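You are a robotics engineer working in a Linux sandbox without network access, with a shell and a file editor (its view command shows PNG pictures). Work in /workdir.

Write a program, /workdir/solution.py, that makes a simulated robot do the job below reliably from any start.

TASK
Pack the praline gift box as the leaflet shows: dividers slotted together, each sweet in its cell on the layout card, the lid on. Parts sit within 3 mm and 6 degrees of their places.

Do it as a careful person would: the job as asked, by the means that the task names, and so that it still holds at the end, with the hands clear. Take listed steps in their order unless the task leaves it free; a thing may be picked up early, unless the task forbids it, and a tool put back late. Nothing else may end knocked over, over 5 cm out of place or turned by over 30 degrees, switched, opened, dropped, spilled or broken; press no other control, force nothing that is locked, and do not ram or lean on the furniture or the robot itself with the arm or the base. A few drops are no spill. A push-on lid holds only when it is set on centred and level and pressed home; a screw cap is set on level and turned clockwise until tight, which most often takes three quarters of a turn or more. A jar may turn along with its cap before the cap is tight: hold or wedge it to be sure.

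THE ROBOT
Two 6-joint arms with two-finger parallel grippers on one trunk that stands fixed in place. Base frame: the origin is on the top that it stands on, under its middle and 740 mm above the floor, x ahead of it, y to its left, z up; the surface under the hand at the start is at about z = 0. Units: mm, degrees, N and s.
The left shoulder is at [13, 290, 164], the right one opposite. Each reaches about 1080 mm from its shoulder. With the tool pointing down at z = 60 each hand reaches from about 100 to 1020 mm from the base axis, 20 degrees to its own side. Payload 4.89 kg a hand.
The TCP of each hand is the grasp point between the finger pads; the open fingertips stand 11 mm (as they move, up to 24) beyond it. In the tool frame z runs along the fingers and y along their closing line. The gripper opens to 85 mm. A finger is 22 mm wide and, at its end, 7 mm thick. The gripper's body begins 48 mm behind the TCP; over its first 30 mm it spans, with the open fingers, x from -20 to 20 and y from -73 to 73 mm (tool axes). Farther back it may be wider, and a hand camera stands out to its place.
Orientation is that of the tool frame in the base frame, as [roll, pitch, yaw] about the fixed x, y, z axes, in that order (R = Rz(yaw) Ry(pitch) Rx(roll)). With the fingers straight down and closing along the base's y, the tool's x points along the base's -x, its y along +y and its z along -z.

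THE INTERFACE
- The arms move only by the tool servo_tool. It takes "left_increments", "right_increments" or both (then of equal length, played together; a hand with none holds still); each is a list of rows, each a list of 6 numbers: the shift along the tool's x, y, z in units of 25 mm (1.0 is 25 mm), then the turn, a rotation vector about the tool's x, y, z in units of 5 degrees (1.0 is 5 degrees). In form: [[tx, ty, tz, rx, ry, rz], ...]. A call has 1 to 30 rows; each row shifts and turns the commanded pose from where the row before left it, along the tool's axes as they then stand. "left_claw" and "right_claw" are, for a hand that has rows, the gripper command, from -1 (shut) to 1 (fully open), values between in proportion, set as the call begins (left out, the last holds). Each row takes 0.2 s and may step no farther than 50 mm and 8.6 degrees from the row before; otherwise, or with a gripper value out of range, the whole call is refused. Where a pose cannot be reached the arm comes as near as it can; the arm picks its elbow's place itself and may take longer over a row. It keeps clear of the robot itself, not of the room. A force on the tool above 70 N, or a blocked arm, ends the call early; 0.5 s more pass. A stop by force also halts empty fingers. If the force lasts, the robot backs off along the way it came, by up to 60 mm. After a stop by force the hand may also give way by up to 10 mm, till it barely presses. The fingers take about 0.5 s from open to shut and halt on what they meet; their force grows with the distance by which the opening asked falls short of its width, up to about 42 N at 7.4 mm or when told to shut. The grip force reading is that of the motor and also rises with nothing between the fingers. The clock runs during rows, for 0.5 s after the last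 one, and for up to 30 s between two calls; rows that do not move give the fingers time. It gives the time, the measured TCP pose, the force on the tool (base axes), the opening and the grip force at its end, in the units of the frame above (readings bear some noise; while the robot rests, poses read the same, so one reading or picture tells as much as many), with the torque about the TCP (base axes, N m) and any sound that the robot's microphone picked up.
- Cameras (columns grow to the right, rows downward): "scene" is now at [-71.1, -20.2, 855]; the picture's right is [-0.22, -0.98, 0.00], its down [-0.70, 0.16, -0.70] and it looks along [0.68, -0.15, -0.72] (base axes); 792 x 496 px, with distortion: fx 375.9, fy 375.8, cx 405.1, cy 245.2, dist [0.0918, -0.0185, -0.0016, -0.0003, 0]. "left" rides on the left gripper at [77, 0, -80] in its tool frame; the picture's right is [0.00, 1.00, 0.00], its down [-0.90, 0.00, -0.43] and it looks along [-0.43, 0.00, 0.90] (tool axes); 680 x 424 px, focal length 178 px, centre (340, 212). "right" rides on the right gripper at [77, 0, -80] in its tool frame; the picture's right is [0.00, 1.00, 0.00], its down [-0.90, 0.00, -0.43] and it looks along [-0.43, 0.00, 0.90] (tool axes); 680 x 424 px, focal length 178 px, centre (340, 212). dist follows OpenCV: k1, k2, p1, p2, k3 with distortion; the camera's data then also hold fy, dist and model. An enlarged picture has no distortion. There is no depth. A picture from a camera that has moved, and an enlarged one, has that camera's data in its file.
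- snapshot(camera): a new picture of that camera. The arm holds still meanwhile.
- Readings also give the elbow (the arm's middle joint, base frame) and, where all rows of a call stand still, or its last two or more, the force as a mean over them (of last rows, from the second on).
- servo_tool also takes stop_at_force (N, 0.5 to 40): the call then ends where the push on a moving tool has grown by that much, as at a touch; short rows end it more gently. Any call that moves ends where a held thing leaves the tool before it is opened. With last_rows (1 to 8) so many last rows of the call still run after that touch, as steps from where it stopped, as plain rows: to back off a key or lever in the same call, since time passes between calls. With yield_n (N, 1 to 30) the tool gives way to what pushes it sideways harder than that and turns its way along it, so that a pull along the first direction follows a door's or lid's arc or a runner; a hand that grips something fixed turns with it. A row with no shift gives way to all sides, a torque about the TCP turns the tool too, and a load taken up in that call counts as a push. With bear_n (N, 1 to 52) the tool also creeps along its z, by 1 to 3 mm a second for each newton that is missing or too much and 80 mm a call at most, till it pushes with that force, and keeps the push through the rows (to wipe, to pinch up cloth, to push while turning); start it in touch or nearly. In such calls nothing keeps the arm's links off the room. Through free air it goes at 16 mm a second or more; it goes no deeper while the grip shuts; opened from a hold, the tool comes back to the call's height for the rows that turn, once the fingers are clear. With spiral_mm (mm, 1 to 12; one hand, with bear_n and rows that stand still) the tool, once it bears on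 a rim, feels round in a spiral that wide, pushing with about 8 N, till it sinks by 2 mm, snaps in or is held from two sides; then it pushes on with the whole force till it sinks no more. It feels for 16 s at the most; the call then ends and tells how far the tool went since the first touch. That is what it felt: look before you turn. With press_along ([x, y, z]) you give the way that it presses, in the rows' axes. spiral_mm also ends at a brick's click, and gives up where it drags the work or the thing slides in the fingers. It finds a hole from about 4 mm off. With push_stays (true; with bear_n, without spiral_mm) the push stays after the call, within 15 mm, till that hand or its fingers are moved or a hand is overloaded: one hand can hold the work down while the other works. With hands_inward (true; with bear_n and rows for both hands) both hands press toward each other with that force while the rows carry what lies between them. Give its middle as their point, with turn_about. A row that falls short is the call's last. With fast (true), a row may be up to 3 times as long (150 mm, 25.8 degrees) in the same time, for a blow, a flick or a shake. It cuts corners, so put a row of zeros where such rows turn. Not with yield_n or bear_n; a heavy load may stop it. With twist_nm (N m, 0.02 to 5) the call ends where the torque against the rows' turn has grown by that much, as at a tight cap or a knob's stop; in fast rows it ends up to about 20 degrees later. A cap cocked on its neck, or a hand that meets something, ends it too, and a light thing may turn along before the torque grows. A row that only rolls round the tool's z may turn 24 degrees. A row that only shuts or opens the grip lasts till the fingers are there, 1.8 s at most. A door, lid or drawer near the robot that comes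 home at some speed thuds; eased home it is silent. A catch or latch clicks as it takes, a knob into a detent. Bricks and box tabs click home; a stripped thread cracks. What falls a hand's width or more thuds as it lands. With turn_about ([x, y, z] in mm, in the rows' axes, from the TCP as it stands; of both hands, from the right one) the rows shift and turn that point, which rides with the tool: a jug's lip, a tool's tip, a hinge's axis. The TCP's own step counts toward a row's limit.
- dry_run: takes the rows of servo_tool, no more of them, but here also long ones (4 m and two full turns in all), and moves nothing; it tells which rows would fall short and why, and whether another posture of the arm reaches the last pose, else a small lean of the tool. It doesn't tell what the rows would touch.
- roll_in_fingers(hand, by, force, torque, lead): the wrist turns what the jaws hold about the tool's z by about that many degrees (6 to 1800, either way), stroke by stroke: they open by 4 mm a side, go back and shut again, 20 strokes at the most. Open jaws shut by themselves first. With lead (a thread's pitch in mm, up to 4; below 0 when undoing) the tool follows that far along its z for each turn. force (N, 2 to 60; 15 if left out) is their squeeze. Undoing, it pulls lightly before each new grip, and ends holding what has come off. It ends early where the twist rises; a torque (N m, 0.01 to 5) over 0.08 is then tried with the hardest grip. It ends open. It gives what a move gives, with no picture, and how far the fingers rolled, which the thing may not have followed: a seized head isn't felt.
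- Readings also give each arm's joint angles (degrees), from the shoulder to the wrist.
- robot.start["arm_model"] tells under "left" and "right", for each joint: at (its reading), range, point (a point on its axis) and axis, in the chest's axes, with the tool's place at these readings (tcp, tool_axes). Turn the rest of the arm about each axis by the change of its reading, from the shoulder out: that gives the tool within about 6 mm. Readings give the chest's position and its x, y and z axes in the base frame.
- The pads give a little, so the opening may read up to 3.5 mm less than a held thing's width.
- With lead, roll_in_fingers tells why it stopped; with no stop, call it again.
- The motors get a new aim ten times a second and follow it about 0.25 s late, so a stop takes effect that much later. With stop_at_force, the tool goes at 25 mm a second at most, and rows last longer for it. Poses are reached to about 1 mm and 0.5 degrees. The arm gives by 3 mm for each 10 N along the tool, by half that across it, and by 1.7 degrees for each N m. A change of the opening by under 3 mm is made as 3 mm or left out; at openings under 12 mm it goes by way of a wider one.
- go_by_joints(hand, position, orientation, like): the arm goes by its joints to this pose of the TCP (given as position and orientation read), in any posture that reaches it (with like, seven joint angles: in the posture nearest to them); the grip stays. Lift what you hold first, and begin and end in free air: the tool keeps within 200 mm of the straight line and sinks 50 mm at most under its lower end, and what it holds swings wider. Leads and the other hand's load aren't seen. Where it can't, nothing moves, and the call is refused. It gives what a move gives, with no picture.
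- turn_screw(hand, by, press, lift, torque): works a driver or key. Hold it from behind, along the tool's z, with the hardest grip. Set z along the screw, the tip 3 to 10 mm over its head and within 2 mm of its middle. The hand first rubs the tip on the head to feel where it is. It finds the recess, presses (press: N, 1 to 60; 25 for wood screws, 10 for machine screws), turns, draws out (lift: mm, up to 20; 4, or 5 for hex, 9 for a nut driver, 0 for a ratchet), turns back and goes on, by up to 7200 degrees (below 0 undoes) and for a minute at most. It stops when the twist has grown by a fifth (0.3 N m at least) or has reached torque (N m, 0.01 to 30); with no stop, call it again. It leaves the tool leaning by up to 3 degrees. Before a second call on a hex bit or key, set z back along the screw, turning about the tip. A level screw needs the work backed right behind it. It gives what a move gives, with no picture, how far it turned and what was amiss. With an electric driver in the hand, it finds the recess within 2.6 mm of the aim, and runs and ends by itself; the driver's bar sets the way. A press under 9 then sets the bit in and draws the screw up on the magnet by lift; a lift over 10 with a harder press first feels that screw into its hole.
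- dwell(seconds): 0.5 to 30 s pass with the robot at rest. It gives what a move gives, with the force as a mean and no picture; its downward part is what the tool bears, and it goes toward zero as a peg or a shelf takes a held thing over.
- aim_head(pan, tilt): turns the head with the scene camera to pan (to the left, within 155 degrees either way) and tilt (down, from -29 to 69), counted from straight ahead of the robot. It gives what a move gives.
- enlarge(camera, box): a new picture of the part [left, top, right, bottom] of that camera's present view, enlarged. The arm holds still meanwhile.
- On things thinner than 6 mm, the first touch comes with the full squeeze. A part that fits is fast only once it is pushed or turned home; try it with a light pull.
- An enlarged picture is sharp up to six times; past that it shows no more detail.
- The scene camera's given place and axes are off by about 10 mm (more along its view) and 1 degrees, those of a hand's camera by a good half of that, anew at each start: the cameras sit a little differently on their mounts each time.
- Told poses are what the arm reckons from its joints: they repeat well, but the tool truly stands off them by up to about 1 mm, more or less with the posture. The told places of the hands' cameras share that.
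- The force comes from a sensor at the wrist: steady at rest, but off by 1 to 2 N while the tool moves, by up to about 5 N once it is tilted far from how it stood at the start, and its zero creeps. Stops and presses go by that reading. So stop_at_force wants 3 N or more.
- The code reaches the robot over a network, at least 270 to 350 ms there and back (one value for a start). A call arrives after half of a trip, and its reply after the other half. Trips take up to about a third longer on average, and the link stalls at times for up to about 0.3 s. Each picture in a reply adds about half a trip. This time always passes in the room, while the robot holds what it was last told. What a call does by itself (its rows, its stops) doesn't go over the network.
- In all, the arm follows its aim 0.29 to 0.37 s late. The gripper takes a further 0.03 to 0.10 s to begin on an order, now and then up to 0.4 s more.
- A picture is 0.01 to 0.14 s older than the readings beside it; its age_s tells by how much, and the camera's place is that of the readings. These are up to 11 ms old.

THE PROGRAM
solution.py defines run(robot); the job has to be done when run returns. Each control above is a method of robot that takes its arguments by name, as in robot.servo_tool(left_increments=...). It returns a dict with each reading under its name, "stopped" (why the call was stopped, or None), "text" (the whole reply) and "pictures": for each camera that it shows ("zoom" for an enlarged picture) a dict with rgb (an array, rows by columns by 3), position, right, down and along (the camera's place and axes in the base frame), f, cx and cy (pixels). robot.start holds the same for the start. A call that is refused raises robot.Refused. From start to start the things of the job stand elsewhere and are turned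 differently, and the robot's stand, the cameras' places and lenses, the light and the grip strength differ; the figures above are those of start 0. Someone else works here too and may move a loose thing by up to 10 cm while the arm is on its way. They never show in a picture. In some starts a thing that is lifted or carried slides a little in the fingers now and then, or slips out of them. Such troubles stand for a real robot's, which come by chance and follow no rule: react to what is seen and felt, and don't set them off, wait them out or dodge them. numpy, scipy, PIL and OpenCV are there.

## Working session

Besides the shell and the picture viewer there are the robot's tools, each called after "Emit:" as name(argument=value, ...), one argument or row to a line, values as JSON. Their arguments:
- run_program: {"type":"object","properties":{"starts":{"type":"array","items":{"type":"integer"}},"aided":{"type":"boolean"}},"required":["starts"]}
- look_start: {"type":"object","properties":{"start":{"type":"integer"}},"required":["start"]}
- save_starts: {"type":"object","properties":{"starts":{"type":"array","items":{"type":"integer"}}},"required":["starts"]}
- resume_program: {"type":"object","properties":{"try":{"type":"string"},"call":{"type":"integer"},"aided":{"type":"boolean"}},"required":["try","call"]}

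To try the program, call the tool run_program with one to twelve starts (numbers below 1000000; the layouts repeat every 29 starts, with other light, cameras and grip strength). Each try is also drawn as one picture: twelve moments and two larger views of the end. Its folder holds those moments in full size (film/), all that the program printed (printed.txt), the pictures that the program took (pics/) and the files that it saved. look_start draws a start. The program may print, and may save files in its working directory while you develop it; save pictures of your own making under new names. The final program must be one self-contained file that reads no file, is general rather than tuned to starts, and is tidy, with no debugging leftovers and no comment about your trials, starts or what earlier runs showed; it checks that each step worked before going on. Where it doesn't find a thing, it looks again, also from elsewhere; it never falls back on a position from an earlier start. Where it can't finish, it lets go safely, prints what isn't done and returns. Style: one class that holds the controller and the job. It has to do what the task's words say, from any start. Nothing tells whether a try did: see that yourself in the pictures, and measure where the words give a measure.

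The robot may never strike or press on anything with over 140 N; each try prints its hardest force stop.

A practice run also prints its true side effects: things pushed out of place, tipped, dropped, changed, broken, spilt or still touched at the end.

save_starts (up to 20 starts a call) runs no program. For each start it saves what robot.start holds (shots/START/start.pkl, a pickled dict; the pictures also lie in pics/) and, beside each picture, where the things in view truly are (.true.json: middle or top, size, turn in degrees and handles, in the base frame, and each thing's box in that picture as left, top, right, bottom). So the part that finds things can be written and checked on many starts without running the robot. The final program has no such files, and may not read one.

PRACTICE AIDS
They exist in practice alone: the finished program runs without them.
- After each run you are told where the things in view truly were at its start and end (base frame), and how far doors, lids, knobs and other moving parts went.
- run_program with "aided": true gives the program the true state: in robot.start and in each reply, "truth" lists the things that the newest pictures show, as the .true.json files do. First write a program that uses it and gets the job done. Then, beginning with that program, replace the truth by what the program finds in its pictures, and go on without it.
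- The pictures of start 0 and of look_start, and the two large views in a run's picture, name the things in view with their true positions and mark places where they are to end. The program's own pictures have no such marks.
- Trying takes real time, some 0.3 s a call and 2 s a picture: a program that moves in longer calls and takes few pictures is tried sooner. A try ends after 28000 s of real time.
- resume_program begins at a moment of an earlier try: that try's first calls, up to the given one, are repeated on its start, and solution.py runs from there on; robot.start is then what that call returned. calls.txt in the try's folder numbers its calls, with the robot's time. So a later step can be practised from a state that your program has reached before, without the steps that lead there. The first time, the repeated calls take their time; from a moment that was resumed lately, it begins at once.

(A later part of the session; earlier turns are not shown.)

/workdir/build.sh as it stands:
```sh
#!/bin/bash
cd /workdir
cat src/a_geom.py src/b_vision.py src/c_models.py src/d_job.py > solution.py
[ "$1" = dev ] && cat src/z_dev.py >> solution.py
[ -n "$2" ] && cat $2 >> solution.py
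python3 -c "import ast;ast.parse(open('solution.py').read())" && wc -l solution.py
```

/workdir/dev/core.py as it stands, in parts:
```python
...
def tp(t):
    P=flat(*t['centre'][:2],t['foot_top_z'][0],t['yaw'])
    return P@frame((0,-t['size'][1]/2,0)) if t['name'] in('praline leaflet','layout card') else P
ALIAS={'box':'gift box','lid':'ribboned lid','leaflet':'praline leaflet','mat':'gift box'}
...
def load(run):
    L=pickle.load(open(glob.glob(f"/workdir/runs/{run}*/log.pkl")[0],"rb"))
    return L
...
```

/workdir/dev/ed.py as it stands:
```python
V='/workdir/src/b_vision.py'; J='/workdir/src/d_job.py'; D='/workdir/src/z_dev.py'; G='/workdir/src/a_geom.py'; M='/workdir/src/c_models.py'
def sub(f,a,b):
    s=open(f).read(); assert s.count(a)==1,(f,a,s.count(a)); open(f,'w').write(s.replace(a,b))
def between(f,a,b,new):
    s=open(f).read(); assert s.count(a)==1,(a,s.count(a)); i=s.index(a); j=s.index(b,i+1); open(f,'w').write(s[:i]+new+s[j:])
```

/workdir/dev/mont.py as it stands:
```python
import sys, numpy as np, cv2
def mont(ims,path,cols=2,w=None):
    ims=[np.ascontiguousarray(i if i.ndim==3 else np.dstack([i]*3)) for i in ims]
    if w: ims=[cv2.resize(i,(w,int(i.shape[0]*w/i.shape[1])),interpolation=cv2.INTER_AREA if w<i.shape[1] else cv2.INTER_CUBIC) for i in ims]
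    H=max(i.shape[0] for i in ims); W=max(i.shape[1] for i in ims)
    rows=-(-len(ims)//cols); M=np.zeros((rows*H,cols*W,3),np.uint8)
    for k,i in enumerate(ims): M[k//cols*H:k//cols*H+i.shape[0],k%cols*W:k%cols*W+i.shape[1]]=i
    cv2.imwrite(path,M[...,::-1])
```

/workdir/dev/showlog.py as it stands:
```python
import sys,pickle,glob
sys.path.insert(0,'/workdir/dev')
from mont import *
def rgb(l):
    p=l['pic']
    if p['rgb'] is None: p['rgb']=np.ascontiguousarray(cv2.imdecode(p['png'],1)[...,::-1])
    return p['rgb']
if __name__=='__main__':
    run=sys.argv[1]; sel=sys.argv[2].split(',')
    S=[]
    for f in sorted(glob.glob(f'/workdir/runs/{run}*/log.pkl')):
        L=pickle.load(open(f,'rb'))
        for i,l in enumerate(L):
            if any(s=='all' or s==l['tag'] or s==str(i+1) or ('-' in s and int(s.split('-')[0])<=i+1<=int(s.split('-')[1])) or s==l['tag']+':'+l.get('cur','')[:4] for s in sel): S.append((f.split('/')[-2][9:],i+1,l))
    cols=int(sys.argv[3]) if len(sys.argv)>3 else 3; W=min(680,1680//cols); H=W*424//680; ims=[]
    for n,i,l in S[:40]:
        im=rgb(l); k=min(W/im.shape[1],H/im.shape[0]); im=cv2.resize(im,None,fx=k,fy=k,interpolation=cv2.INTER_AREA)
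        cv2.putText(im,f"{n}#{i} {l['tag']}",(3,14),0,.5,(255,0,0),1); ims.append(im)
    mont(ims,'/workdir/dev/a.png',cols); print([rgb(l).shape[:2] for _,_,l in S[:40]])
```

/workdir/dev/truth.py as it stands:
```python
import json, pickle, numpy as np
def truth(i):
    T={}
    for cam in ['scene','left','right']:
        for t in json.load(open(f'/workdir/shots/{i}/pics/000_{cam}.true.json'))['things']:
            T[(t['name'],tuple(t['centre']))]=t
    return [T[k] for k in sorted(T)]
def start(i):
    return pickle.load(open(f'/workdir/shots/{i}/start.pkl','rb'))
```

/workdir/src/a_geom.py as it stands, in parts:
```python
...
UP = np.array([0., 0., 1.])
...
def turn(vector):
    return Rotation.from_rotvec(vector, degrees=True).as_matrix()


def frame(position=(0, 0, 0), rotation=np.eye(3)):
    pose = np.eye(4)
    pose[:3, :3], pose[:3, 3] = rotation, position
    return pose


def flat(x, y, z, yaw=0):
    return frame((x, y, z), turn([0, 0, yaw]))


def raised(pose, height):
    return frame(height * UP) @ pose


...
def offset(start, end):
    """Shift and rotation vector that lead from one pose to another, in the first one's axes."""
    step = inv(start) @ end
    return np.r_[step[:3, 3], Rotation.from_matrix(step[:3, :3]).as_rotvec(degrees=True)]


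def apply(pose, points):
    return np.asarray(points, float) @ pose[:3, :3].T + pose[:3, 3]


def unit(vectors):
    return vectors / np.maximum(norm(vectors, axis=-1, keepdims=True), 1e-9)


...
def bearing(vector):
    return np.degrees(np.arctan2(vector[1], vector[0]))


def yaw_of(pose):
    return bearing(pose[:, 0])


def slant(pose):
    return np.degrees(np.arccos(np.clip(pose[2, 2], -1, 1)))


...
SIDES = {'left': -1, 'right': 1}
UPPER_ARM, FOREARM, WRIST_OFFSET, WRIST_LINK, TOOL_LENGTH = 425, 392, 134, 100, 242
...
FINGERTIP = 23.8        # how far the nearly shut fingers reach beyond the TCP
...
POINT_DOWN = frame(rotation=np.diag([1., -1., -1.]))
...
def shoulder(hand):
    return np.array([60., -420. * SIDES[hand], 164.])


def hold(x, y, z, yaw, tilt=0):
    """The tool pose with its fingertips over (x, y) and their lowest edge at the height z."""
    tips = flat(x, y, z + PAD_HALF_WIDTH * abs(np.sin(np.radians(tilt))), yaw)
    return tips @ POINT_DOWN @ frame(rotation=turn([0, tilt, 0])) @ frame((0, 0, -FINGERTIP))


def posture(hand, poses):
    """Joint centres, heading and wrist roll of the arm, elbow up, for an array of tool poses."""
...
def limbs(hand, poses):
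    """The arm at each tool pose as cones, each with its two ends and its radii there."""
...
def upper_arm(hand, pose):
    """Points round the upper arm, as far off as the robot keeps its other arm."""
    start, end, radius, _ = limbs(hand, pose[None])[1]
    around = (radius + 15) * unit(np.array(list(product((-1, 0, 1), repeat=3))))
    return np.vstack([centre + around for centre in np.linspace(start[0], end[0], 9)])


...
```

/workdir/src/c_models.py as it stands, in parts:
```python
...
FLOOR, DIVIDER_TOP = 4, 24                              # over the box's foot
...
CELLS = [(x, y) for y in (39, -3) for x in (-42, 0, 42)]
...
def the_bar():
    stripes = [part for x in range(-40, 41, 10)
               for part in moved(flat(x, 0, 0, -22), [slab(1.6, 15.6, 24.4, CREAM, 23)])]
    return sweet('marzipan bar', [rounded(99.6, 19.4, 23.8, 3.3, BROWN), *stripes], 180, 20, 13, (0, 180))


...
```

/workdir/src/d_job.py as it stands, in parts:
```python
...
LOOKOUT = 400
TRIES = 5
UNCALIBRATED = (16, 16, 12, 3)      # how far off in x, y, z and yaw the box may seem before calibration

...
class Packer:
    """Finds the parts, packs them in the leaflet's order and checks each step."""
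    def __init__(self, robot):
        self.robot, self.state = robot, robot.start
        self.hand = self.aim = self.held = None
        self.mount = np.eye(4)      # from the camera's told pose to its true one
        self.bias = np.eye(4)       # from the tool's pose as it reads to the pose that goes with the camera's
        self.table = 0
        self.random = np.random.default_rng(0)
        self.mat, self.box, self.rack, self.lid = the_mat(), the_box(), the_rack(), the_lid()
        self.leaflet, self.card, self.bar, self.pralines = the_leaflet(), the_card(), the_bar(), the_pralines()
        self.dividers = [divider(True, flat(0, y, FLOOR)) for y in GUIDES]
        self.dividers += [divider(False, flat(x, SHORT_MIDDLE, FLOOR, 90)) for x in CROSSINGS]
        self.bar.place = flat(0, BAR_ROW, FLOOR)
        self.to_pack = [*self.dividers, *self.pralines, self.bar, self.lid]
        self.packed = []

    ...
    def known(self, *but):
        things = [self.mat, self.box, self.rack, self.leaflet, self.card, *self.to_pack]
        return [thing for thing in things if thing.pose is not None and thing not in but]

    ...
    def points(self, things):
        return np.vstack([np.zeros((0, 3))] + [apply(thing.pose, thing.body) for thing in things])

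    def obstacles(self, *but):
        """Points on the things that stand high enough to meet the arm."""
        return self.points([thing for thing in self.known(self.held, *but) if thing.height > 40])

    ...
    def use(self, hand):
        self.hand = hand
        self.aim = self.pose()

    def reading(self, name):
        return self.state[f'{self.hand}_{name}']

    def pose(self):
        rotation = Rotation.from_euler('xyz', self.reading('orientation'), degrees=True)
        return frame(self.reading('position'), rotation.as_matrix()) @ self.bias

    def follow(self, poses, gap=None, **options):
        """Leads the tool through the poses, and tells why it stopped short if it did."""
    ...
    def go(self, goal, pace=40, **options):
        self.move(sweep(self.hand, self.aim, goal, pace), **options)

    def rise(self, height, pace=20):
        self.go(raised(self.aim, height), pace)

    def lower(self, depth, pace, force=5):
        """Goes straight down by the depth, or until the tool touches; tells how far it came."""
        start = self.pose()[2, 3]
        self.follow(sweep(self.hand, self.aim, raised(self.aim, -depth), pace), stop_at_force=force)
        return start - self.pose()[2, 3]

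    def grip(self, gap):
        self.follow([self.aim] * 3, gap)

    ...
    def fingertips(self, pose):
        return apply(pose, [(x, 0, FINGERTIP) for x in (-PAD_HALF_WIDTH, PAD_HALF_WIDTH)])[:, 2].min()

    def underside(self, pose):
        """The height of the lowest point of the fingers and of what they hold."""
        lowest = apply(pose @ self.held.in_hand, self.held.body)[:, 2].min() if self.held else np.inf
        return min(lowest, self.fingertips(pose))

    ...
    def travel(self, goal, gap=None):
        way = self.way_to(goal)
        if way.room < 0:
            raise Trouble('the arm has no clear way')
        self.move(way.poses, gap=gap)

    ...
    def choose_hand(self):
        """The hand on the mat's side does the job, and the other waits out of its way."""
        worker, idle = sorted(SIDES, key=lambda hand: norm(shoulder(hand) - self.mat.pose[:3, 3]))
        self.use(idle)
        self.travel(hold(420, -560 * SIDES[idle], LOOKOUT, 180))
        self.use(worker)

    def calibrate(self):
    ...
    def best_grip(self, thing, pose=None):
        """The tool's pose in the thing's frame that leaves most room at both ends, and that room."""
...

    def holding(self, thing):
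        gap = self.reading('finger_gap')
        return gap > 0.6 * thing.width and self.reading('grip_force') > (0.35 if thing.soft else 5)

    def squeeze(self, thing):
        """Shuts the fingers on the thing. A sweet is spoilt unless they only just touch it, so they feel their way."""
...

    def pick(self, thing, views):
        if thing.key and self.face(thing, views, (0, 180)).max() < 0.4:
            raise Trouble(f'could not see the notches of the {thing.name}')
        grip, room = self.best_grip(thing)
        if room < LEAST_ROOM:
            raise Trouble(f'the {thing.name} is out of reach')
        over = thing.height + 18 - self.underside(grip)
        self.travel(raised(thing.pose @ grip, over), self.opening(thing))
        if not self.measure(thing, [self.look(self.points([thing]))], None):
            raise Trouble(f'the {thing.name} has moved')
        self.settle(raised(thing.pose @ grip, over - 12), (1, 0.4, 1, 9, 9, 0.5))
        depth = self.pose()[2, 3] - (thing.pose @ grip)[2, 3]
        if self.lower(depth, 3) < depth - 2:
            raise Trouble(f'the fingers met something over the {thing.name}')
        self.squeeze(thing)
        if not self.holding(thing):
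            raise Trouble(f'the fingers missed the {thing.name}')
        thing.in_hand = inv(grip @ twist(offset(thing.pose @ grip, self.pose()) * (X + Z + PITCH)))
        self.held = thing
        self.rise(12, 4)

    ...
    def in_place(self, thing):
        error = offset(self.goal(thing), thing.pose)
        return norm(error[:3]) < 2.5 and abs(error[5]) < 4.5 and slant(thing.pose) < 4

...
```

View /workdir/dev/a.png

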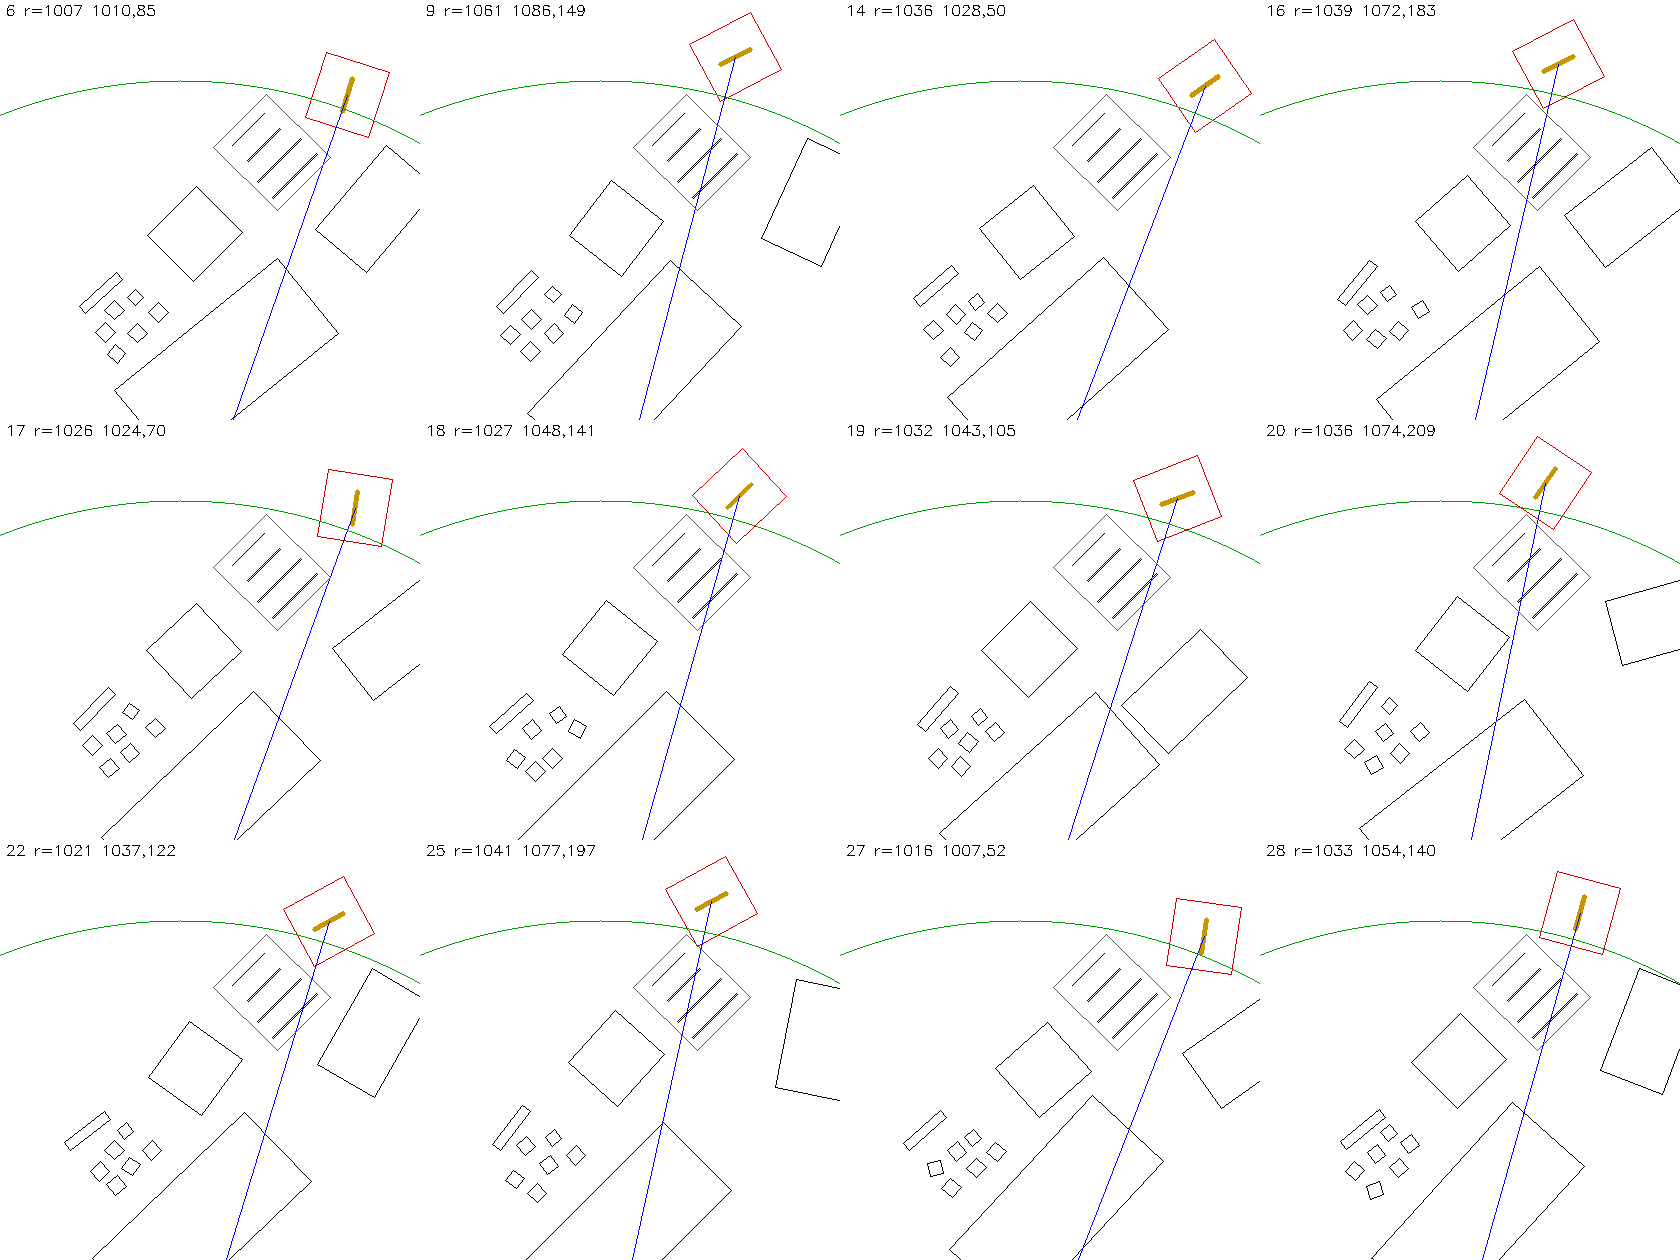

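```bash
cd /workdir/dev && cat > e_b.py <<'EOF'
from ed import *
between(J,'    def holding(self','    def pick(self','''    def holding(self, thing):
        return self.reading('finger_gap') > 0.6 * thing.width and self.reading('grip_force') > 2.5

''')
sub(J,"        self.squeeze(thing)\n","        self.grip(thing.width - SWEET_SQUEEZE if thing.soft else 0)\n")
sub(J,"TRIES = 5\n","SWEET_SQUEEZE = 4.2     # how far under a sweet's width the fingers are asked to shut\nTRIES = 5\n")
sub(M,"180, 20, 13, (0, 180))","180, 20.4, 13, (0, 180))")
sub(J,"        self.table = 0\n","        self.table = 0\n        self.idle_arm = np.zeros((0, 3))\n")
sub(J,'''        """Points on the things that stand high enough to meet the arm."""
        return self.points([thing for thing in self.known(self.held, *but) if thing.height > 40])''',
'''        """Points on the other arm, and on the things that stand high enough to meet this one."""
        tall = [thing for thing in self.known(self.held, *but) if thing.height > 40]
        return np.vstack([self.points(tall), self.idle_arm])''')
sub(J,"        self.use(worker)\n","        self.idle_arm = upper_arm(idle, self.pose())\n        self.use(worker)\n")
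sub(J,"return norm(error[:3]) < 2.5 and abs(error[5]) < 4.5 and slant(thing.pose) < 4","return norm(error[:2]) < 2.5 and abs(error[2]) < 3 and abs(error[5]) < 4.5 and slant(thing.pose) < 4")
EOF
python3 e_b.py && cat > off.py <<'EOF'
from core import *
exec(open('/workdir/src/d_job.py').read())
STAND={i:'A' for i in (0,1,2,4,7,8,11,12,13,15,21,23)}; STAND.update({i:'B' for i in (3,5,10,24,26)}); CS=(6,9,14,16,17,18,19,20,22,25,27,28); STAND.update({i:'C' for i in CS})
def world(i,packed=True):
    p=Packer(Bag(start=start(i))); T=truth(i); p.hand='right' if STAND[i]=='A' else 'left'
    g=lambda n:[t for t in T if t['name']==n]
    for th in (p.box,p.lid,p.leaflet,p.card,p.bar,*p.pralines): th.pose=tp(g(ALIAS.get(th.name,th.name))[0])
    D=g('long divider')+g('short divider')
    for th,t in zip(p.dividers,D): th.pose=tp(t)
    p.rack.pose=flat(*np.mean([t['centre'][:2] for t in D],0),0,D[0]['yaw'])
    for th,c in zip(p.pralines,CELLS): th.place=flat(*c,FLOOR)
    if packed:
        for th in p.to_pack[:-1]: th.pose=p.box.pose@th.place
    idle='left' if p.hand=='right' else 'right'; p.idle_arm=upper_arm(idle,hold(420,-560*SIDES[idle],400,180))
    return p
EOF
cat > u16.py <<'EOF'
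from off import *
import time
for i in CS:
    p=world(i); p.lid.grips=[(x,38,yaw) for x in (0,-14,14,-27,27) for yaw in (0,180)]
    o=[]; t=time.time()
    for d in (0,40,80,120,160):
        P=frame((-d*.707,-d*.707,0))@p.lid.pose; g,r=p.best_grip(p.lid,P); tip=apply(g,(0,0,FINGERTIP))
        o.append(f"{d}: r{norm(P[:2,3]-(60,420)):.0f} x{tip[0]:.0f} l{np.degrees(np.arccos(-g[2,2])):.0f} room {r:.0f}")
    print(i,' | '.join(o),round(time.time()-t,1),len(p.obstacles()))
EOF
python3 u16.py
```

```text
6 0: r1007 x27 l30 room 24 | 40: r991 x27 l25 room 25 | 80: r975 x27 l15 room 11 | 120: r962 x-14 l25 room 1 | 160: r949 x-14 l15 room -16 4.2 2291
9 0: r1061 x0 l45 room -37 | 40: r1042 x27 l25 room -48 | 80: r1023 x-27 l30 room -44 | 120: r1006 x27 l40 room -16 | 160: r990 x27 l35 room 10 4.1 2291Traceback (most recent call last):
  File "/workdir/dev/u16.py", line 4, in <module>
    p=world(i); p.lid.grips=[(x,38,yaw) for x in (0,-14,14,-27,27) for yaw in (0,180)]
  File "/workdir/dev/off.py", line 7, in world
    for th in (p.box,p.lid,p.leaflet,p.card,p.bar,*p.pralines): th.pose=tp(g(ALIAS.get(th.name,th.name))[0])
                                                                           ~~~~~~~~~~~~~~~~~~~~~~~~~~~~~^^^
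IndexError: list index out of range
```

```bash
cd /workdir/dev && cat > e_c.py <<'EOF'
from ed import *
between(G,'def limbs(hand','def finger_room','''def limbs(hand, poses):
    """Centres and radii of balls that make up the arm at each tool pose, from the shoulder out."""
    arm = posture(hand, poses)
    inward, forearm_end = arm.inward, arm.wrist - WRIST_OFFSET * arm.inward

    def tool(x, y, z):
        return poses[:, :3] @ np.array([x, y, z, 1.])

    cones = [*[(arm.base + k * inward, arm.elbow + k * inward, 58, 58, 20) for k in (175, 85)],
             *[(arm.elbow + k * inward, forearm_end + k * inward, 56, 42, 18) for k in (-15, 50)],
             (forearm_end - 20 * inward, arm.wrist, 47, 47, 8),
             (arm.wrist - 20 * arm.link, arm.flange, 47, 47, 7),
             (tool(0, 0, -TOOL_LENGTH - 20), tool(0, 0, -105), 47, 42, 8),
             (tool(0, -52, -45), tool(0, 52, -45), 24, 24, 8),
             (tool(30, 0, -100), tool(75, 0, -90), 24, 24, 4)]
    return (np.hstack([np.linspace(start, end, count, axis=1) for start, end, _, _, count in cones]),
            np.hstack([np.linspace(*cone[2:]) for cone in cones]))


def upper_arm(hand, pose):
    """Points round the upper arm, as far off as the robot keeps its other arm."""
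    centres, radii = limbs(hand, pose[None])
    around = (radii[0] + 15) * unit(np.array(list(product((-1, 0, 1), repeat=3))))
    return np.vstack([centre + around for centre in centres[0, :20:2]])


def clearance(hand, poses, obstacles):
    """For each tool pose, the room that the arm keeps from its limits, the table and the obstacle points."""
    poses = np.array(poses)
    centres, radii = limbs(hand, poses)
    distances = np.minimum(KDTree(obstacles).query(centres, distance_upper_bound=110)[0], centres[..., 2] - 10)
    return np.minimum((distances - radii).min(1), posture(hand, poses).slack)


''')
EOF
python3 e_c.py && python3 - <<'EOF'
import re
s=open('off.py').read()
s=s.replace("th.pose=tp(g(ALIAS.get(th.name,th.name))[0])","th.pose=(lambda c: tp(c[0]) if c else flat(800,-150,0,135))(g(ALIAS.get(th.name,th.name)))")
open('off.py','w').write(s)
EOF
python3 u16.py; python3 -c "
from core import *
print(clearance('left',[hold(400,300,100,180)],np.zeros((0,3))))"
```

```text
6 0: r1007 x27 l30 room 25 | 40: r991 x27 l25 room 25 | 80: r975 x14 l20 room 12 | 120: r962 x-14 l25 room 1 | 160: r949 x27 l5 room -18 0.5 2318
9 0: r1061 x0 l45 room -37 | 40: r1042 x27 l25 room -46 | 80: r1023 x0 l25 room -46 | 120: r1006 x27 l40 room -16 | 160: r990 x27 l35 room 10 0.3 2318
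14 0: r1036 x27 l40 room -31 | 40: r1021 x27 l40 room -0 | 80: r1006 x27 l40 room 18 | 120: r993 x27 l35 room 17 | 160: r982 x27 l30 room 12 0.4 2318
16 0: r1039 x14 l40 room -44 | 40: r1019 x0 l25 room -47 | 80: r1000 x27 l40 room -32 | 120: r981 x27 l35 room -6 | 160: r965 x27 l30 room 15 0.4 2318
17 0: r1026 x27 l35 room 3 | 40: r1009 x27 l30 room 4 | 80: r994 x27 l25 room 2 | 120: r981 x27 l20 room -0 | 160: r969 x27 l15 room -3 0.4 2318
18 0: r1027 x27 l40 room -29 | 40: r1008 x27 l35 room -4 | 80: r990 x27 l35 room 20 | 120: r974 x27 l20 room 26 | 160: r959 x27 l15 room 26 0.4 2318
19 0: r1032 x14 l45 room -40 | 40: r1015 x14 l30 room -44 | 80: r998 x27 l40 room -21 | 120: r983 x27 l35 room 5 | 160: r970 x27 l30 room 28 0.5 2318
20 0: r1036 x27 l40 room -35 | 40: r1014 x27 l35 room -11 | 80: r994 x27 l35 room 12 | 120: r975 x27 l25 room 24 | 160: r957 x27 l15 room 25 0.4 2318
22 0: r1021 x14 l30 room -44 | 40: r1003 x27 l40 room -16 | 80: r986 x27 l35 room 10 | 120: r971 x27 l25 room 21 | 160: r957 x27 l20 room -13 0.5 2318
25 0: r1041 x-14 l40 room -40 | 40: r1020 x0 l25 room -45 | 80: r1000 x27 l40 room -35 | 120: r982 x27 l35 room -10 | 160: r964 x27 l30 room 12 0.4 2318
27 0: r1016 x27 l30 room -7 | 40: r1001 x27 l25 room -7 | 80: r986 x27 l20 room -10 | 120: r974 x27 l15 room -10 | 160: r963 x14 l15 room -10 0.4 2318
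28 0: r1033 x27 l40 room -1 | 40: r1014 x27 l40 room 22 | 80: r996 x27 l30 room 26 | 120: r980 x27 l20 room 16 | 160: r965 x27 l15 room -10 0.5 2318
[96.]
```

```bash
cd /workdir/dev && cat > u17.py <<'EOF'
from off import *
import time
def gap(p,P):
    O=np.vstack([p.points([p.rack,p.mat] if p.mat.pose is not None else [p.rack]),p.points([p.card,p.leaflet])]); O=O[O[:,2]<55]
    return norm((abs(apply(inv(P),O)[:,:2])-[68.5,65.5]).clip(0),axis=1).min()
def room(p,P):
    G=[(x,yaw,l) for x in (0,-14,14,-27,27) for yaw in (0,180) for l in range(-45,46,5)]
    poses=np.array([P@hold(x,0,38,yaw,l) for x,yaw,l in G]); r=clearance('left',poses,p.obstacles(p.lid)); k=r.argmax()
    c,rad=limbs('left',poses[k][None]); d=KDTree(p.obstacles(p.lid)).query(c[0])[0]-rad
    return r[k],G[k],d.argmin()
ims=[]
for i in CS:
    p=world(i); im=np.full((420,420,3),255,np.uint8); k=1.2
    px=lambda q:(int((300-q[1])*k),int((1130-q[0])*k))
    best=(-99,)
    for x in range(900,1100,20):
      for y in range(-40,260,20):
        P=flat(x,y,0,yaw_of(p.lid.pose))
        if gap(p,P)<1 or norm(P[:2,3]-(60,420))>1040: continue
        r=room(p,P); col=(0,150,0) if r[0]>12 else (200,130,0) if r[0]>3 else (220,0,0)
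        cv2.putText(im,f'{r[0]:.0f}',(px((x,y))[0]-9,px((x,y))[1]+4),0,.33,col); best=max(best,(r[0],x,y,*r[1:]))
    cv2.circle(im,px(p.lid.pose[:2,3]),9,(0,0,255)); cv2.putText(im,f'{i}',(5,15),0,.5,(0,0,0)); ims.append(im[:300]); print(i,round(gap(p,p.lid.pose)),np.round(best[0]),best[1:])
mont(ims,'/workdir/dev/a.png',4)
EOF
time python3 u17.py
```

```text
6 23 37.0 (980, 80, (27, 0, -30), np.int64(62))
9 38 22.0 (960, 80, (27, 0, -35), np.int64(34))
14 72 71.0 (920, 60, (27, 0, -25), np.int64(63))
16 4 16.0 (960, 80, (27, 0, -35), np.int64(34))
17 40 29.0 (1000, 100, (27, 0, -30), np.int64(62))
18 30 54.0 (940, 60, (27, 180, 30), np.int64(63))
19 34 71.0 (900, 40, (27, 0, -25), np.int64(34))
20 5 55.0 (960, 80, (27, 0, -35), np.int64(34))
22 23 -7.0 (1000, 100, (27, 0, -40), np.int64(35))
25 0 0.0 (980, 80, (27, 0, -35), np.int64(34))
27 41 19.0 (1000, 100, (27, 0, -30), np.int64(63))
28 15 32.0 (1000, 100, (27, 0, -30), np.int64(62))
real	0m12.850s
user	0m15.836s
sys	0m0.304s
```

View /workdir/dev/a.png

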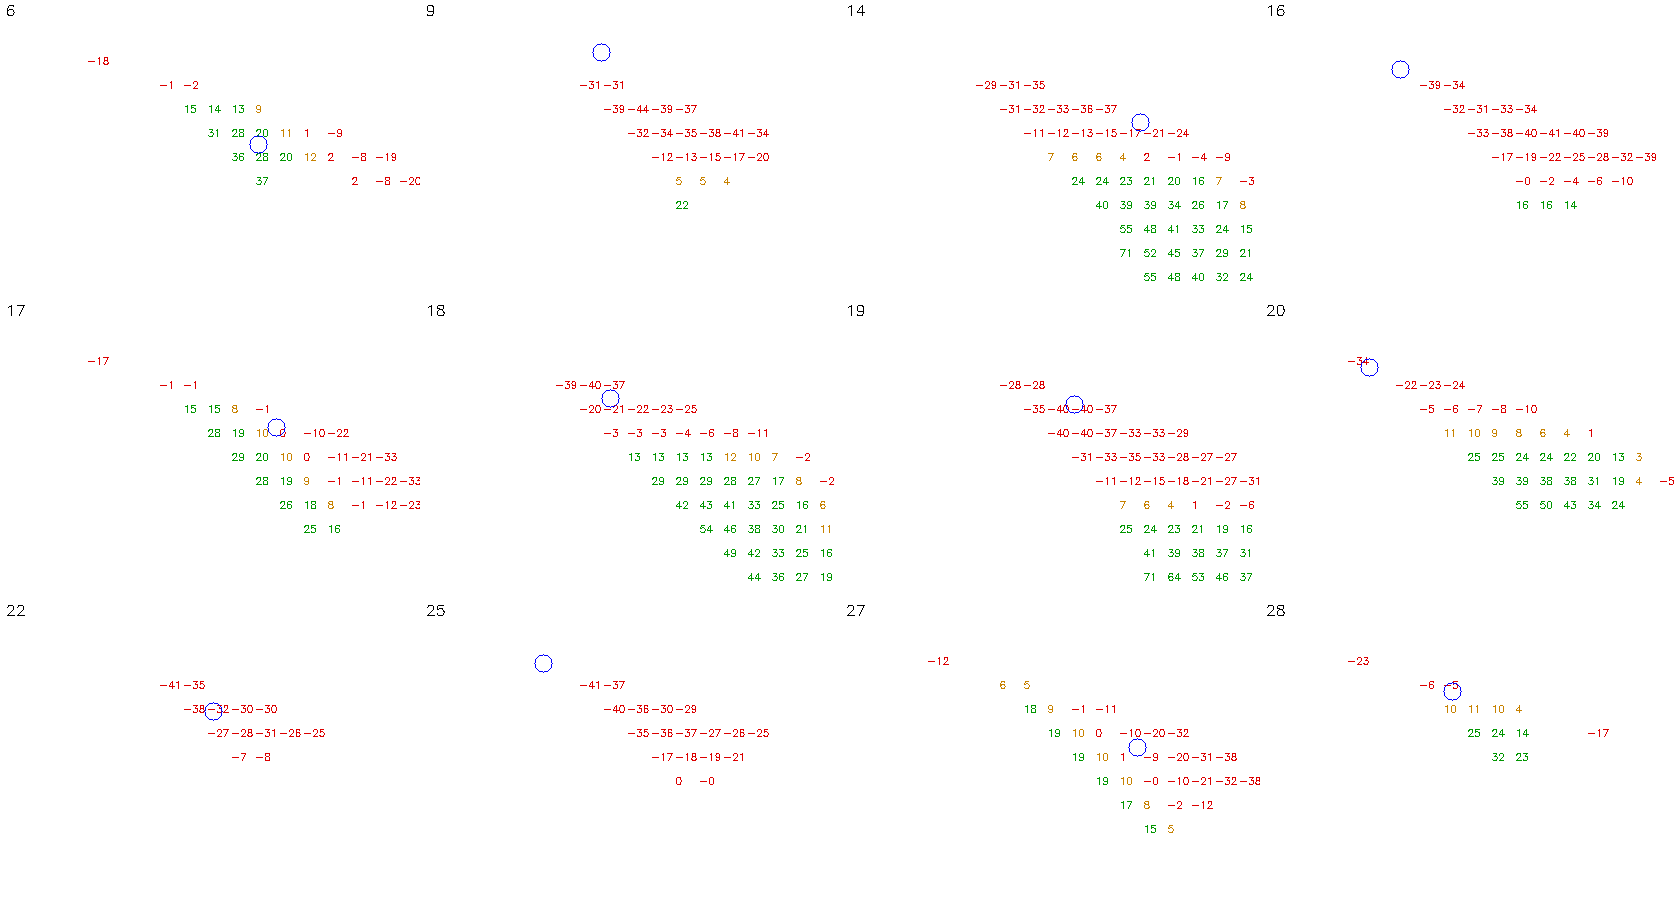

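```bash
cd /workdir && cat > dev/g4.py <<'EOF'


class Dev(Dev):
    def cheat(s):
        s.use('right'); s.rise(max(400 - s.underside(s.aim), 0), 45); s.use('left'); s.rise(max(400 - s.underside(s.aim), 0), 45)
        s.use('right'); s.travel(hold(420, -560, 400, 180)); s.idle_arm = upper_arm('right', s.pose()); s.use('left')
        s.travel(hold(700, 250, 400, 170)); s.robot.snapshot(camera='left'); s.robot.snapshot(camera='scene')
        for th in (s.box, s.lid, s.leaflet, s.card): s.true(th)
    def true(s, th):
        t = s.truth[ALIAS.get(th.name, th.name)][0]
        P = flat(*t['centre'][:2], t['foot_top_z'][0], t['yaw'])
        th.pose = P @ frame((0, -t['size'][1] / 2, 0)) if th.height > 100 else P
    def drag(s, shift, spin, force, gap, inset):
        lid = s.lid; brg = bearing(lid.pose[:3, 3] - shoulder('left'))
        opts = [(a, b, az, l) for a in (-1, 0, 1) for b in (-1, 0, 1) if a or b for az in range(-30, 31, 10) for l in range(20, 56, 5)]
        G = [flat(*apply(lid.pose, (a * (68.5 - inset), b * (65.5 - inset), 33)), brg + az) @ POINT_DOWN @ frame(rotation=turn([0, l, 0])) @ frame((11, 0, -FINGERTIP)) for a, b, az, l in opts]
        c = lid.pose[:3, 3]; M = lambda k: frame(c + k * np.r_[shift, 0]) @ flat(0, 0, 0, k * spin) @ frame(-c)
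        R = np.min([clearance('left', [M(k) @ g for g in G], s.obstacles(lid)) for k in (0, .5, 1)], 0)
        k = np.argmax(np.minimum(R, 30) - 0.1 * np.array(opts)[:, 3]); g = G[k]
        print('plan', opts[k], 'room', round(R[k]), 'low', s.fingertips(g).round(1), 'lever', (apply(g, (-11, 0, FINGERTIP)) - c).round())
        s.travel(raised(g, 30), gap); s.go(raised(g, 8), 10); s.grip(gap); f0 = np.array(s.reading('force'))
        d = s.lower(12, 1, 3); print(' touch', round(d, 1), f0, s.reading('force'))
        a = s.aim; n = int(max(norm(shift) / 4, abs(spin) / 1.5)); n = min(n, 27)
        P = [a, a, a] + [M(k) @ a for k in np.arange(1, n + 1) / n]
        st = s.follow(P, bear_n=force, press_along=(a[:3, :3].T @ -UP).tolist())
        print(' drag', st, s.reading('force'), offset(P[-1], s.pose()).round(1), s.state['text'][-200:] if st else '')
        s.aim = s.pose(); s.rise(40, 10); p0 = lid.pose; s.robot.snapshot(camera='left'); s.true(lid)
        print(' N', force, 'gap', gap, 'asked', shift, spin, 'lid moved', (lid.pose - p0)[:2, 3], 'turned', yaw_of(lid.pose) - yaw_of(p0), 'room now', round(Packer.best_grip(s, lid)[1]))
    def run(s):
        s.cheat(); x = s.lid.pose[0, 3]
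        s.lid.grips = [(x, 38, yaw) for x in (0, -14, 14, -27, 27) for yaw in (0, 180)]
        force = {1086: 2, 1077: 4, 1072: 8}.get(round(x), 4)
        s.drag(np.array([-35., -55]), 0, force, 0, 12)
        s.drag(np.array([-25., -25]), 0, force, 0, 12)
        s.drag(np.array([0., 0]), 20, force, 40, 24)
EOF
./build.sh dev dev/g4.py
```

```text
1330 solution.py
```

Emit:
run_program(
  starts=[9,25,16],
  aided=true,
)

```text
start 9: the program ran to its end; ended at 69 s after 28 calls; force stops 0; side effects: none; picture: runs/032_start9/film.png
truly, at the start (base frame, mm): gift box middle [743.0, 387.0, 11.0], turned 142.0 degrees; long divider middle [879.0, 221.0, 15.0], turned 135.0 degrees; short divider middle [941.0, 283.0, 15.0], turned 135.0 degrees; long divider middle [848.0, 190.0, 15.0], turned 135.0 degrees; short divider middle [910.0, 252.0, 15.0], turned 135.0 degrees; dark praline middle [533.0, 512.0, 16.0], turned 132.0 degrees; white praline middle [611.0, 514.0, 15.0], turned 137.0 degrees; raspberry praline middle [497.0, 559.0, 16.0], turned 132.0 degrees; pistachio praline middle [530.0, 599.0, 15.0], turned 138.0 degrees; foiled praline middle [572.0, 473.0, 16.0], turned 143.0 degrees; blueberry praline middle [561.0, 557.0, 15.0], turned 134.0 degrees; marzipan bar middle [616.0, 585.0, 15.0], turned 135.0 degrees; ribboned lid middle [1086.0, 149.0, 26.0], turned 118.0 degrees; praline leaflet middle [460.0, 351.0, 133.0], turned 137.0 degrees; layout card middle [795.0, -9.0, 89.0], turned 155.0 degrees
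truly, at the end (base frame, mm): gift box middle [743.0, 387.0, 11.0], turned 142.0 degrees; long divider middle [879.0, 221.0, 15.0], turned 135.0 degrees; short divider middle [941.0, 283.0, 15.0], turned 135.0 degrees; long divider middle [848.0, 190.0, 15.0], turned 135.0 degrees; short divider middle [910.0, 252.0, 15.0], turned 135.0 degrees; dark praline middle [533.0, 512.0, 16.0], turned 132.0 degrees; white praline middle [611.0, 514.0, 15.0], turned 137.0 degrees; raspberry praline middle [497.0, 559.0, 16.0], turned 132.0 degrees; pistachio praline middle [530.0, 599.0, 15.0], turned 138.0 degrees; foiled praline middle [572.0, 473.0, 16.0], turned 143.0 degrees; blueberry praline middle [561.0, 557.0, 15.0], turned 134.0 degrees; marzipan bar middle [616.0, 585.0, 15.0], turned 135.0 degrees; ribboned lid middle [1038.0, 114.0, 26.0], turned 142.0 degrees; layout card middle [795.0, -9.0, 89.0], turned 155.0 degrees; stamp body middle [530.0, -601.0, 37.0], turned -45.0 degrees
plan (1, 1, 20, 35) room 4 low 33.0 lever [-74.  25.  33.]
 touch 8.3 [ 0.9  1.1 -0.1] [1.8, 0.6, 0.5]
 drag None [3.1, 3.0, 2.4] [-0.8 -0.2 -0.6 -0.   0.1  0. ] 
 N 2 gap 0 asked [-35. -55.] 0 lid moved [-28. -27.] turned 13.999999999999986 room now -46
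plan (1, 1, -20, 40) room 18 low 33.0 lever [-78.   6.  33.]
 touch 6.9 [0.8 0.4 0. ] [1.5, 0.7, 1.0]
 drag None [1.2, 1.3, 1.0] [ 0.3  0.2  0.1  0.1 -0.   0. ] 
 N 2 gap 0 asked [-25. -25.] 0 lid moved [-21.  -7.] turned 10.0 room now -4
plan (1, 1, -30, 35) room 10 low 33.0 lever [-61.  -5.  33.]
 touch 8.7 [0.2 0.3 0.8] [-0.1, -0.3, 1.5]
 drag None [0.3, 1.2, 2.5] [ 0.   0.   0.1 -0.  -0.1  0.3] 
 N 2 gap 40 asked [0. 0.] 20 lid moved [ 1. -1.] turned 0.0 room now -5
calls 28 pics 5 cpu 2 wall 48

start 25: the program ran to its end; ended at 67 s after 28 calls; force stops 0; side effects: none; picture: runs/032_start25/film.png
truly, at the start (base frame, mm): gift box middle [763.0, 387.0, 11.0], turned 138.0 degrees; long divider middle [879.0, 221.0, 15.0], turned 135.0 degrees; short divider middle [941.0, 283.0, 15.0], turned 135.0 degrees; long divider middle [848.0, 190.0, 15.0], turned 135.0 degrees; short divider middle [910.0, 252.0, 15.0], turned 135.0 degrees; dark praline middle [550.0, 522.0, 16.0], turned 125.0 degrees; white praline middle [604.0, 513.0, 15.0], turned 129.0 degrees; raspberry praline middle [494.0, 546.0, 16.0], turned 135.0 degrees; pistachio praline middle [521.0, 590.0, 15.0], turned 144.0 degrees; foiled praline middle [569.0, 468.0, 16.0], turned 132.0 degrees; blueberry praline middle [588.0, 568.0, 15.0], turned 129.0 degrees; marzipan bar middle [624.0, 597.0, 15.0], turned 143.0 degrees; ribboned lid middle [1077.0, 197.0, 26.0], turned 119.0 degrees; praline leaflet middle [419.0, 373.0, 133.0], turned 135.0 degrees; layout card middle [800.0, -17.0, 89.0], turned 169.0 degrees
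truly, at the end (base frame, mm): gift box middle [763.0, 387.0, 11.0], turned 138.0 degrees; long divider middle [879.0, 221.0, 15.0], turned 135.0 degrees; short divider middle [941.0, 283.0, 15.0], turned 135.0 degrees; long divider middle [848.0, 190.0, 15.0], turned 135.0 degrees; short divider middle [910.0, 252.0, 15.0], turned 135.0 degrees; dark praline middle [550.0, 522.0, 16.0], turned 125.0 degrees; white praline middle [604.0, 513.0, 15.0], turned 129.0 degrees; raspberry praline middle [494.0, 546.0, 16.0], turned 135.0 degrees; pistachio praline middle [521.0, 590.0, 15.0], turned 144.0 degrees; foiled praline middle [569.0, 468.0, 16.0], turned 132.0 degrees; blueberry praline middle [588.0, 568.0, 15.0], turned 129.0 degrees; marzipan bar middle [624.0, 597.0, 15.0], turned 143.0 degrees; ribboned lid middle [1025.0, 149.0, 26.0], turned 142.0 degrees; layout card middle [800.0, -17.0, 89.0], turned 169.0 degrees; stamp body middle [530.0, -601.0, 37.0], turned -45.0 degrees
plan (1, 1, 30, 40) room 11 low 33.0 lever [-74.  23.  33.]
 touch 6.9 [0.7 0.7 0.1] [0.9, 0.5, 0.7]
 drag None [1.2, 3.5, 4.7] [ 0.6 -0.8  0.8  0.1  0.3  0. ] 
 N 4 gap 0 asked [-35. -55.] 0 lid moved [-30. -35.] turned 11.0 room now -47
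plan (1, 1, 30, 30) room 29 low 33.0 lever [-77.   9.  33.]
 touch 5.9 [ 0.5  0.5 -0.3] [1.0, 0.9, 0.3]
 drag None [2.6, 2.8, 4.5] [ 1.3 -0.3  0.8  0.1  0.3 -0. ] 
 N 4 gap 0 asked [-25. -25.] 0 lid moved [-21.  -7.] turned 11.0 room now -5
plan (1, 1, -30, 35) room 13 low 33.0 lever [-61.  -4.  33.]
 touch 7.4 [ 0.6  0.8 -0.8] [0.9, 1.1, 0.3]
 drag None [0.1, 4.0, 3.5] [-1.4 -2.  -0.1  0.   0.1  0.2] 
 N 4 gap 40 asked [0. 0.] 20 lid moved [-1. -6.] turned 1.0 room now -3
calls 28 pics 5 cpu 2 wall 46

start 16: the program ran to its end; ended at 58 s after 27 calls; force stops 0; side effects: none; picture: runs/032_start16/film.png
truly, at the start (base frame, mm): gift box middle [753.0, 374.0, 11.0], turned 131.0 degrees; long divider middle [879.0, 221.0, 15.0], turned 135.0 degrees; short divider middle [941.0, 283.0, 15.0], turned 135.0 degrees; long divider middle [848.0, 190.0, 15.0], turned 135.0 degrees; short divider middle [910.0, 252.0, 15.0], turned 135.0 degrees; dark praline middle [538.0, 502.0, 16.0], turned 138.0 degrees; white praline middle [613.0, 523.0, 15.0], turned 126.0 degrees; raspberry praline middle [522.0, 547.0, 16.0], turned 139.0 degrees; pistachio praline middle [539.0, 594.0, 15.0], turned 132.0 degrees; foiled praline middle [581.0, 459.0, 16.0], turned 121.0 degrees; blueberry praline middle [590.0, 565.0, 15.0], turned 134.0 degrees; marzipan bar middle [634.0, 585.0, 15.0], turned 141.0 degrees; ribboned lid middle [1072.0, 183.0, 26.0], turned 118.0 degrees; praline leaflet middle [459.0, 324.0, 133.0], turned 129.0 degrees; layout card middle [785.0, 43.0, 89.0], turned 128.0 degrees
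truly, at the end (base frame, mm): gift box middle [753.0, 374.0, 11.0], turned 131.0 degrees; long divider middle [879.0, 221.0, 15.0], turned 135.0 degrees; short divider middle [941.0, 283.0, 15.0], turned 135.0 degrees; long divider middle [848.0, 190.0, 15.0], turned 135.0 degrees; short divider middle [910.0, 252.0, 15.0], turned 135.0 degrees; dark praline middle [538.0, 502.0, 16.0], turned 138.0 degrees; white praline middle [613.0, 523.0, 15.0], turned 126.0 degrees; raspberry praline middle [522.0, 547.0, 16.0], turned 139.0 degrees; pistachio praline middle [539.0, 594.0, 15.0], turned 132.0 degrees; foiled praline middle [581.0, 459.0, 16.0], turned 121.0 degrees; blueberry praline middle [590.0, 565.0, 15.0], turned 134.0 degrees; marzipan bar middle [634.0, 585.0, 15.0], turned 141.0 degrees; ribboned lid middle [1020.0, 128.0, 26.0], turned 139.0 degrees; layout card middle [785.0, 43.0, 89.0], turned 128.0 degrees; stamp body middle [530.0, -601.0, 37.0], turned -45.0 degrees
plan (1, 1, -10, 40) room 8 low 33.0 lever [-74.  25.  33.]
 touch 7.8 [-0.3 -0.6  2.6] [0.5, -0.7, 3.0]
 drag None [1.5, 2.8, 8.7] [ 0.1 -2.5  0.7  0.1  0.3 -0.2] 
 N 8 gap 0 asked [-35. -55.] 0 lid moved [-30. -38.] turned 9.0 room now -47
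plan (1, 1, -20, 35) room 23 low 33.0 lever [-77.  13.  33.]
 touch 6.7 [-0.3 -0.7  2.5] [0.4, -0.8, 3.3]
 drag None [2.6, 2.5, 8.7] [-0.3 -1.4 -0.   0.4  0.1  0.1] 
 N 8 gap 0 asked [-25. -25.] 0 lid moved [-22.  -9.] turned 9.999999999999986 room now -3
plan (1, 1, -30, 30) room 17 low 33.0 lever [-61.  -0.  33.]
 touch 8.1 [-0.2 -0.1  2.1] [-0.3, -0.4, 3.0]
 drag None [-1.7, 2.8, 8.2] [-0.7 -1.5  0.5  0.7  0.3  0.2] 
 N 8 gap 40 asked [0. 0.] 20 lid moved [ 0. -8.] turned 2.0 room now -1
calls 27 pics 5 cpu 2 wall 41
```

```bash
cd /workdir
cd dev; python3 - <<'EOF'
from core import *
L=load('029_start4')
print([(i+1,l['tag'],l['cur'][:4]) for i,l in enumerate(L) if l['cur']=='lid'])
EOF
python3 showlog.py 029_start4 inspect:lid,pick:lid,align:lid 3
```

```text
[(117, 'inspect', 'lid'), (118, 'inspect', 'lid'), (119, 'inspect', 'lid'), (120, 'pick', 'lid'), (121, 'align', 'lid'), (122, 'align', 'lid'), (123, 'inspect', 'lid'), (124, 'inspect', 'lid')]
[(424, 680), (424, 680), (424, 680), (424, 680), (424, 680), (424, 680), (424, 680), (424, 680)]
```

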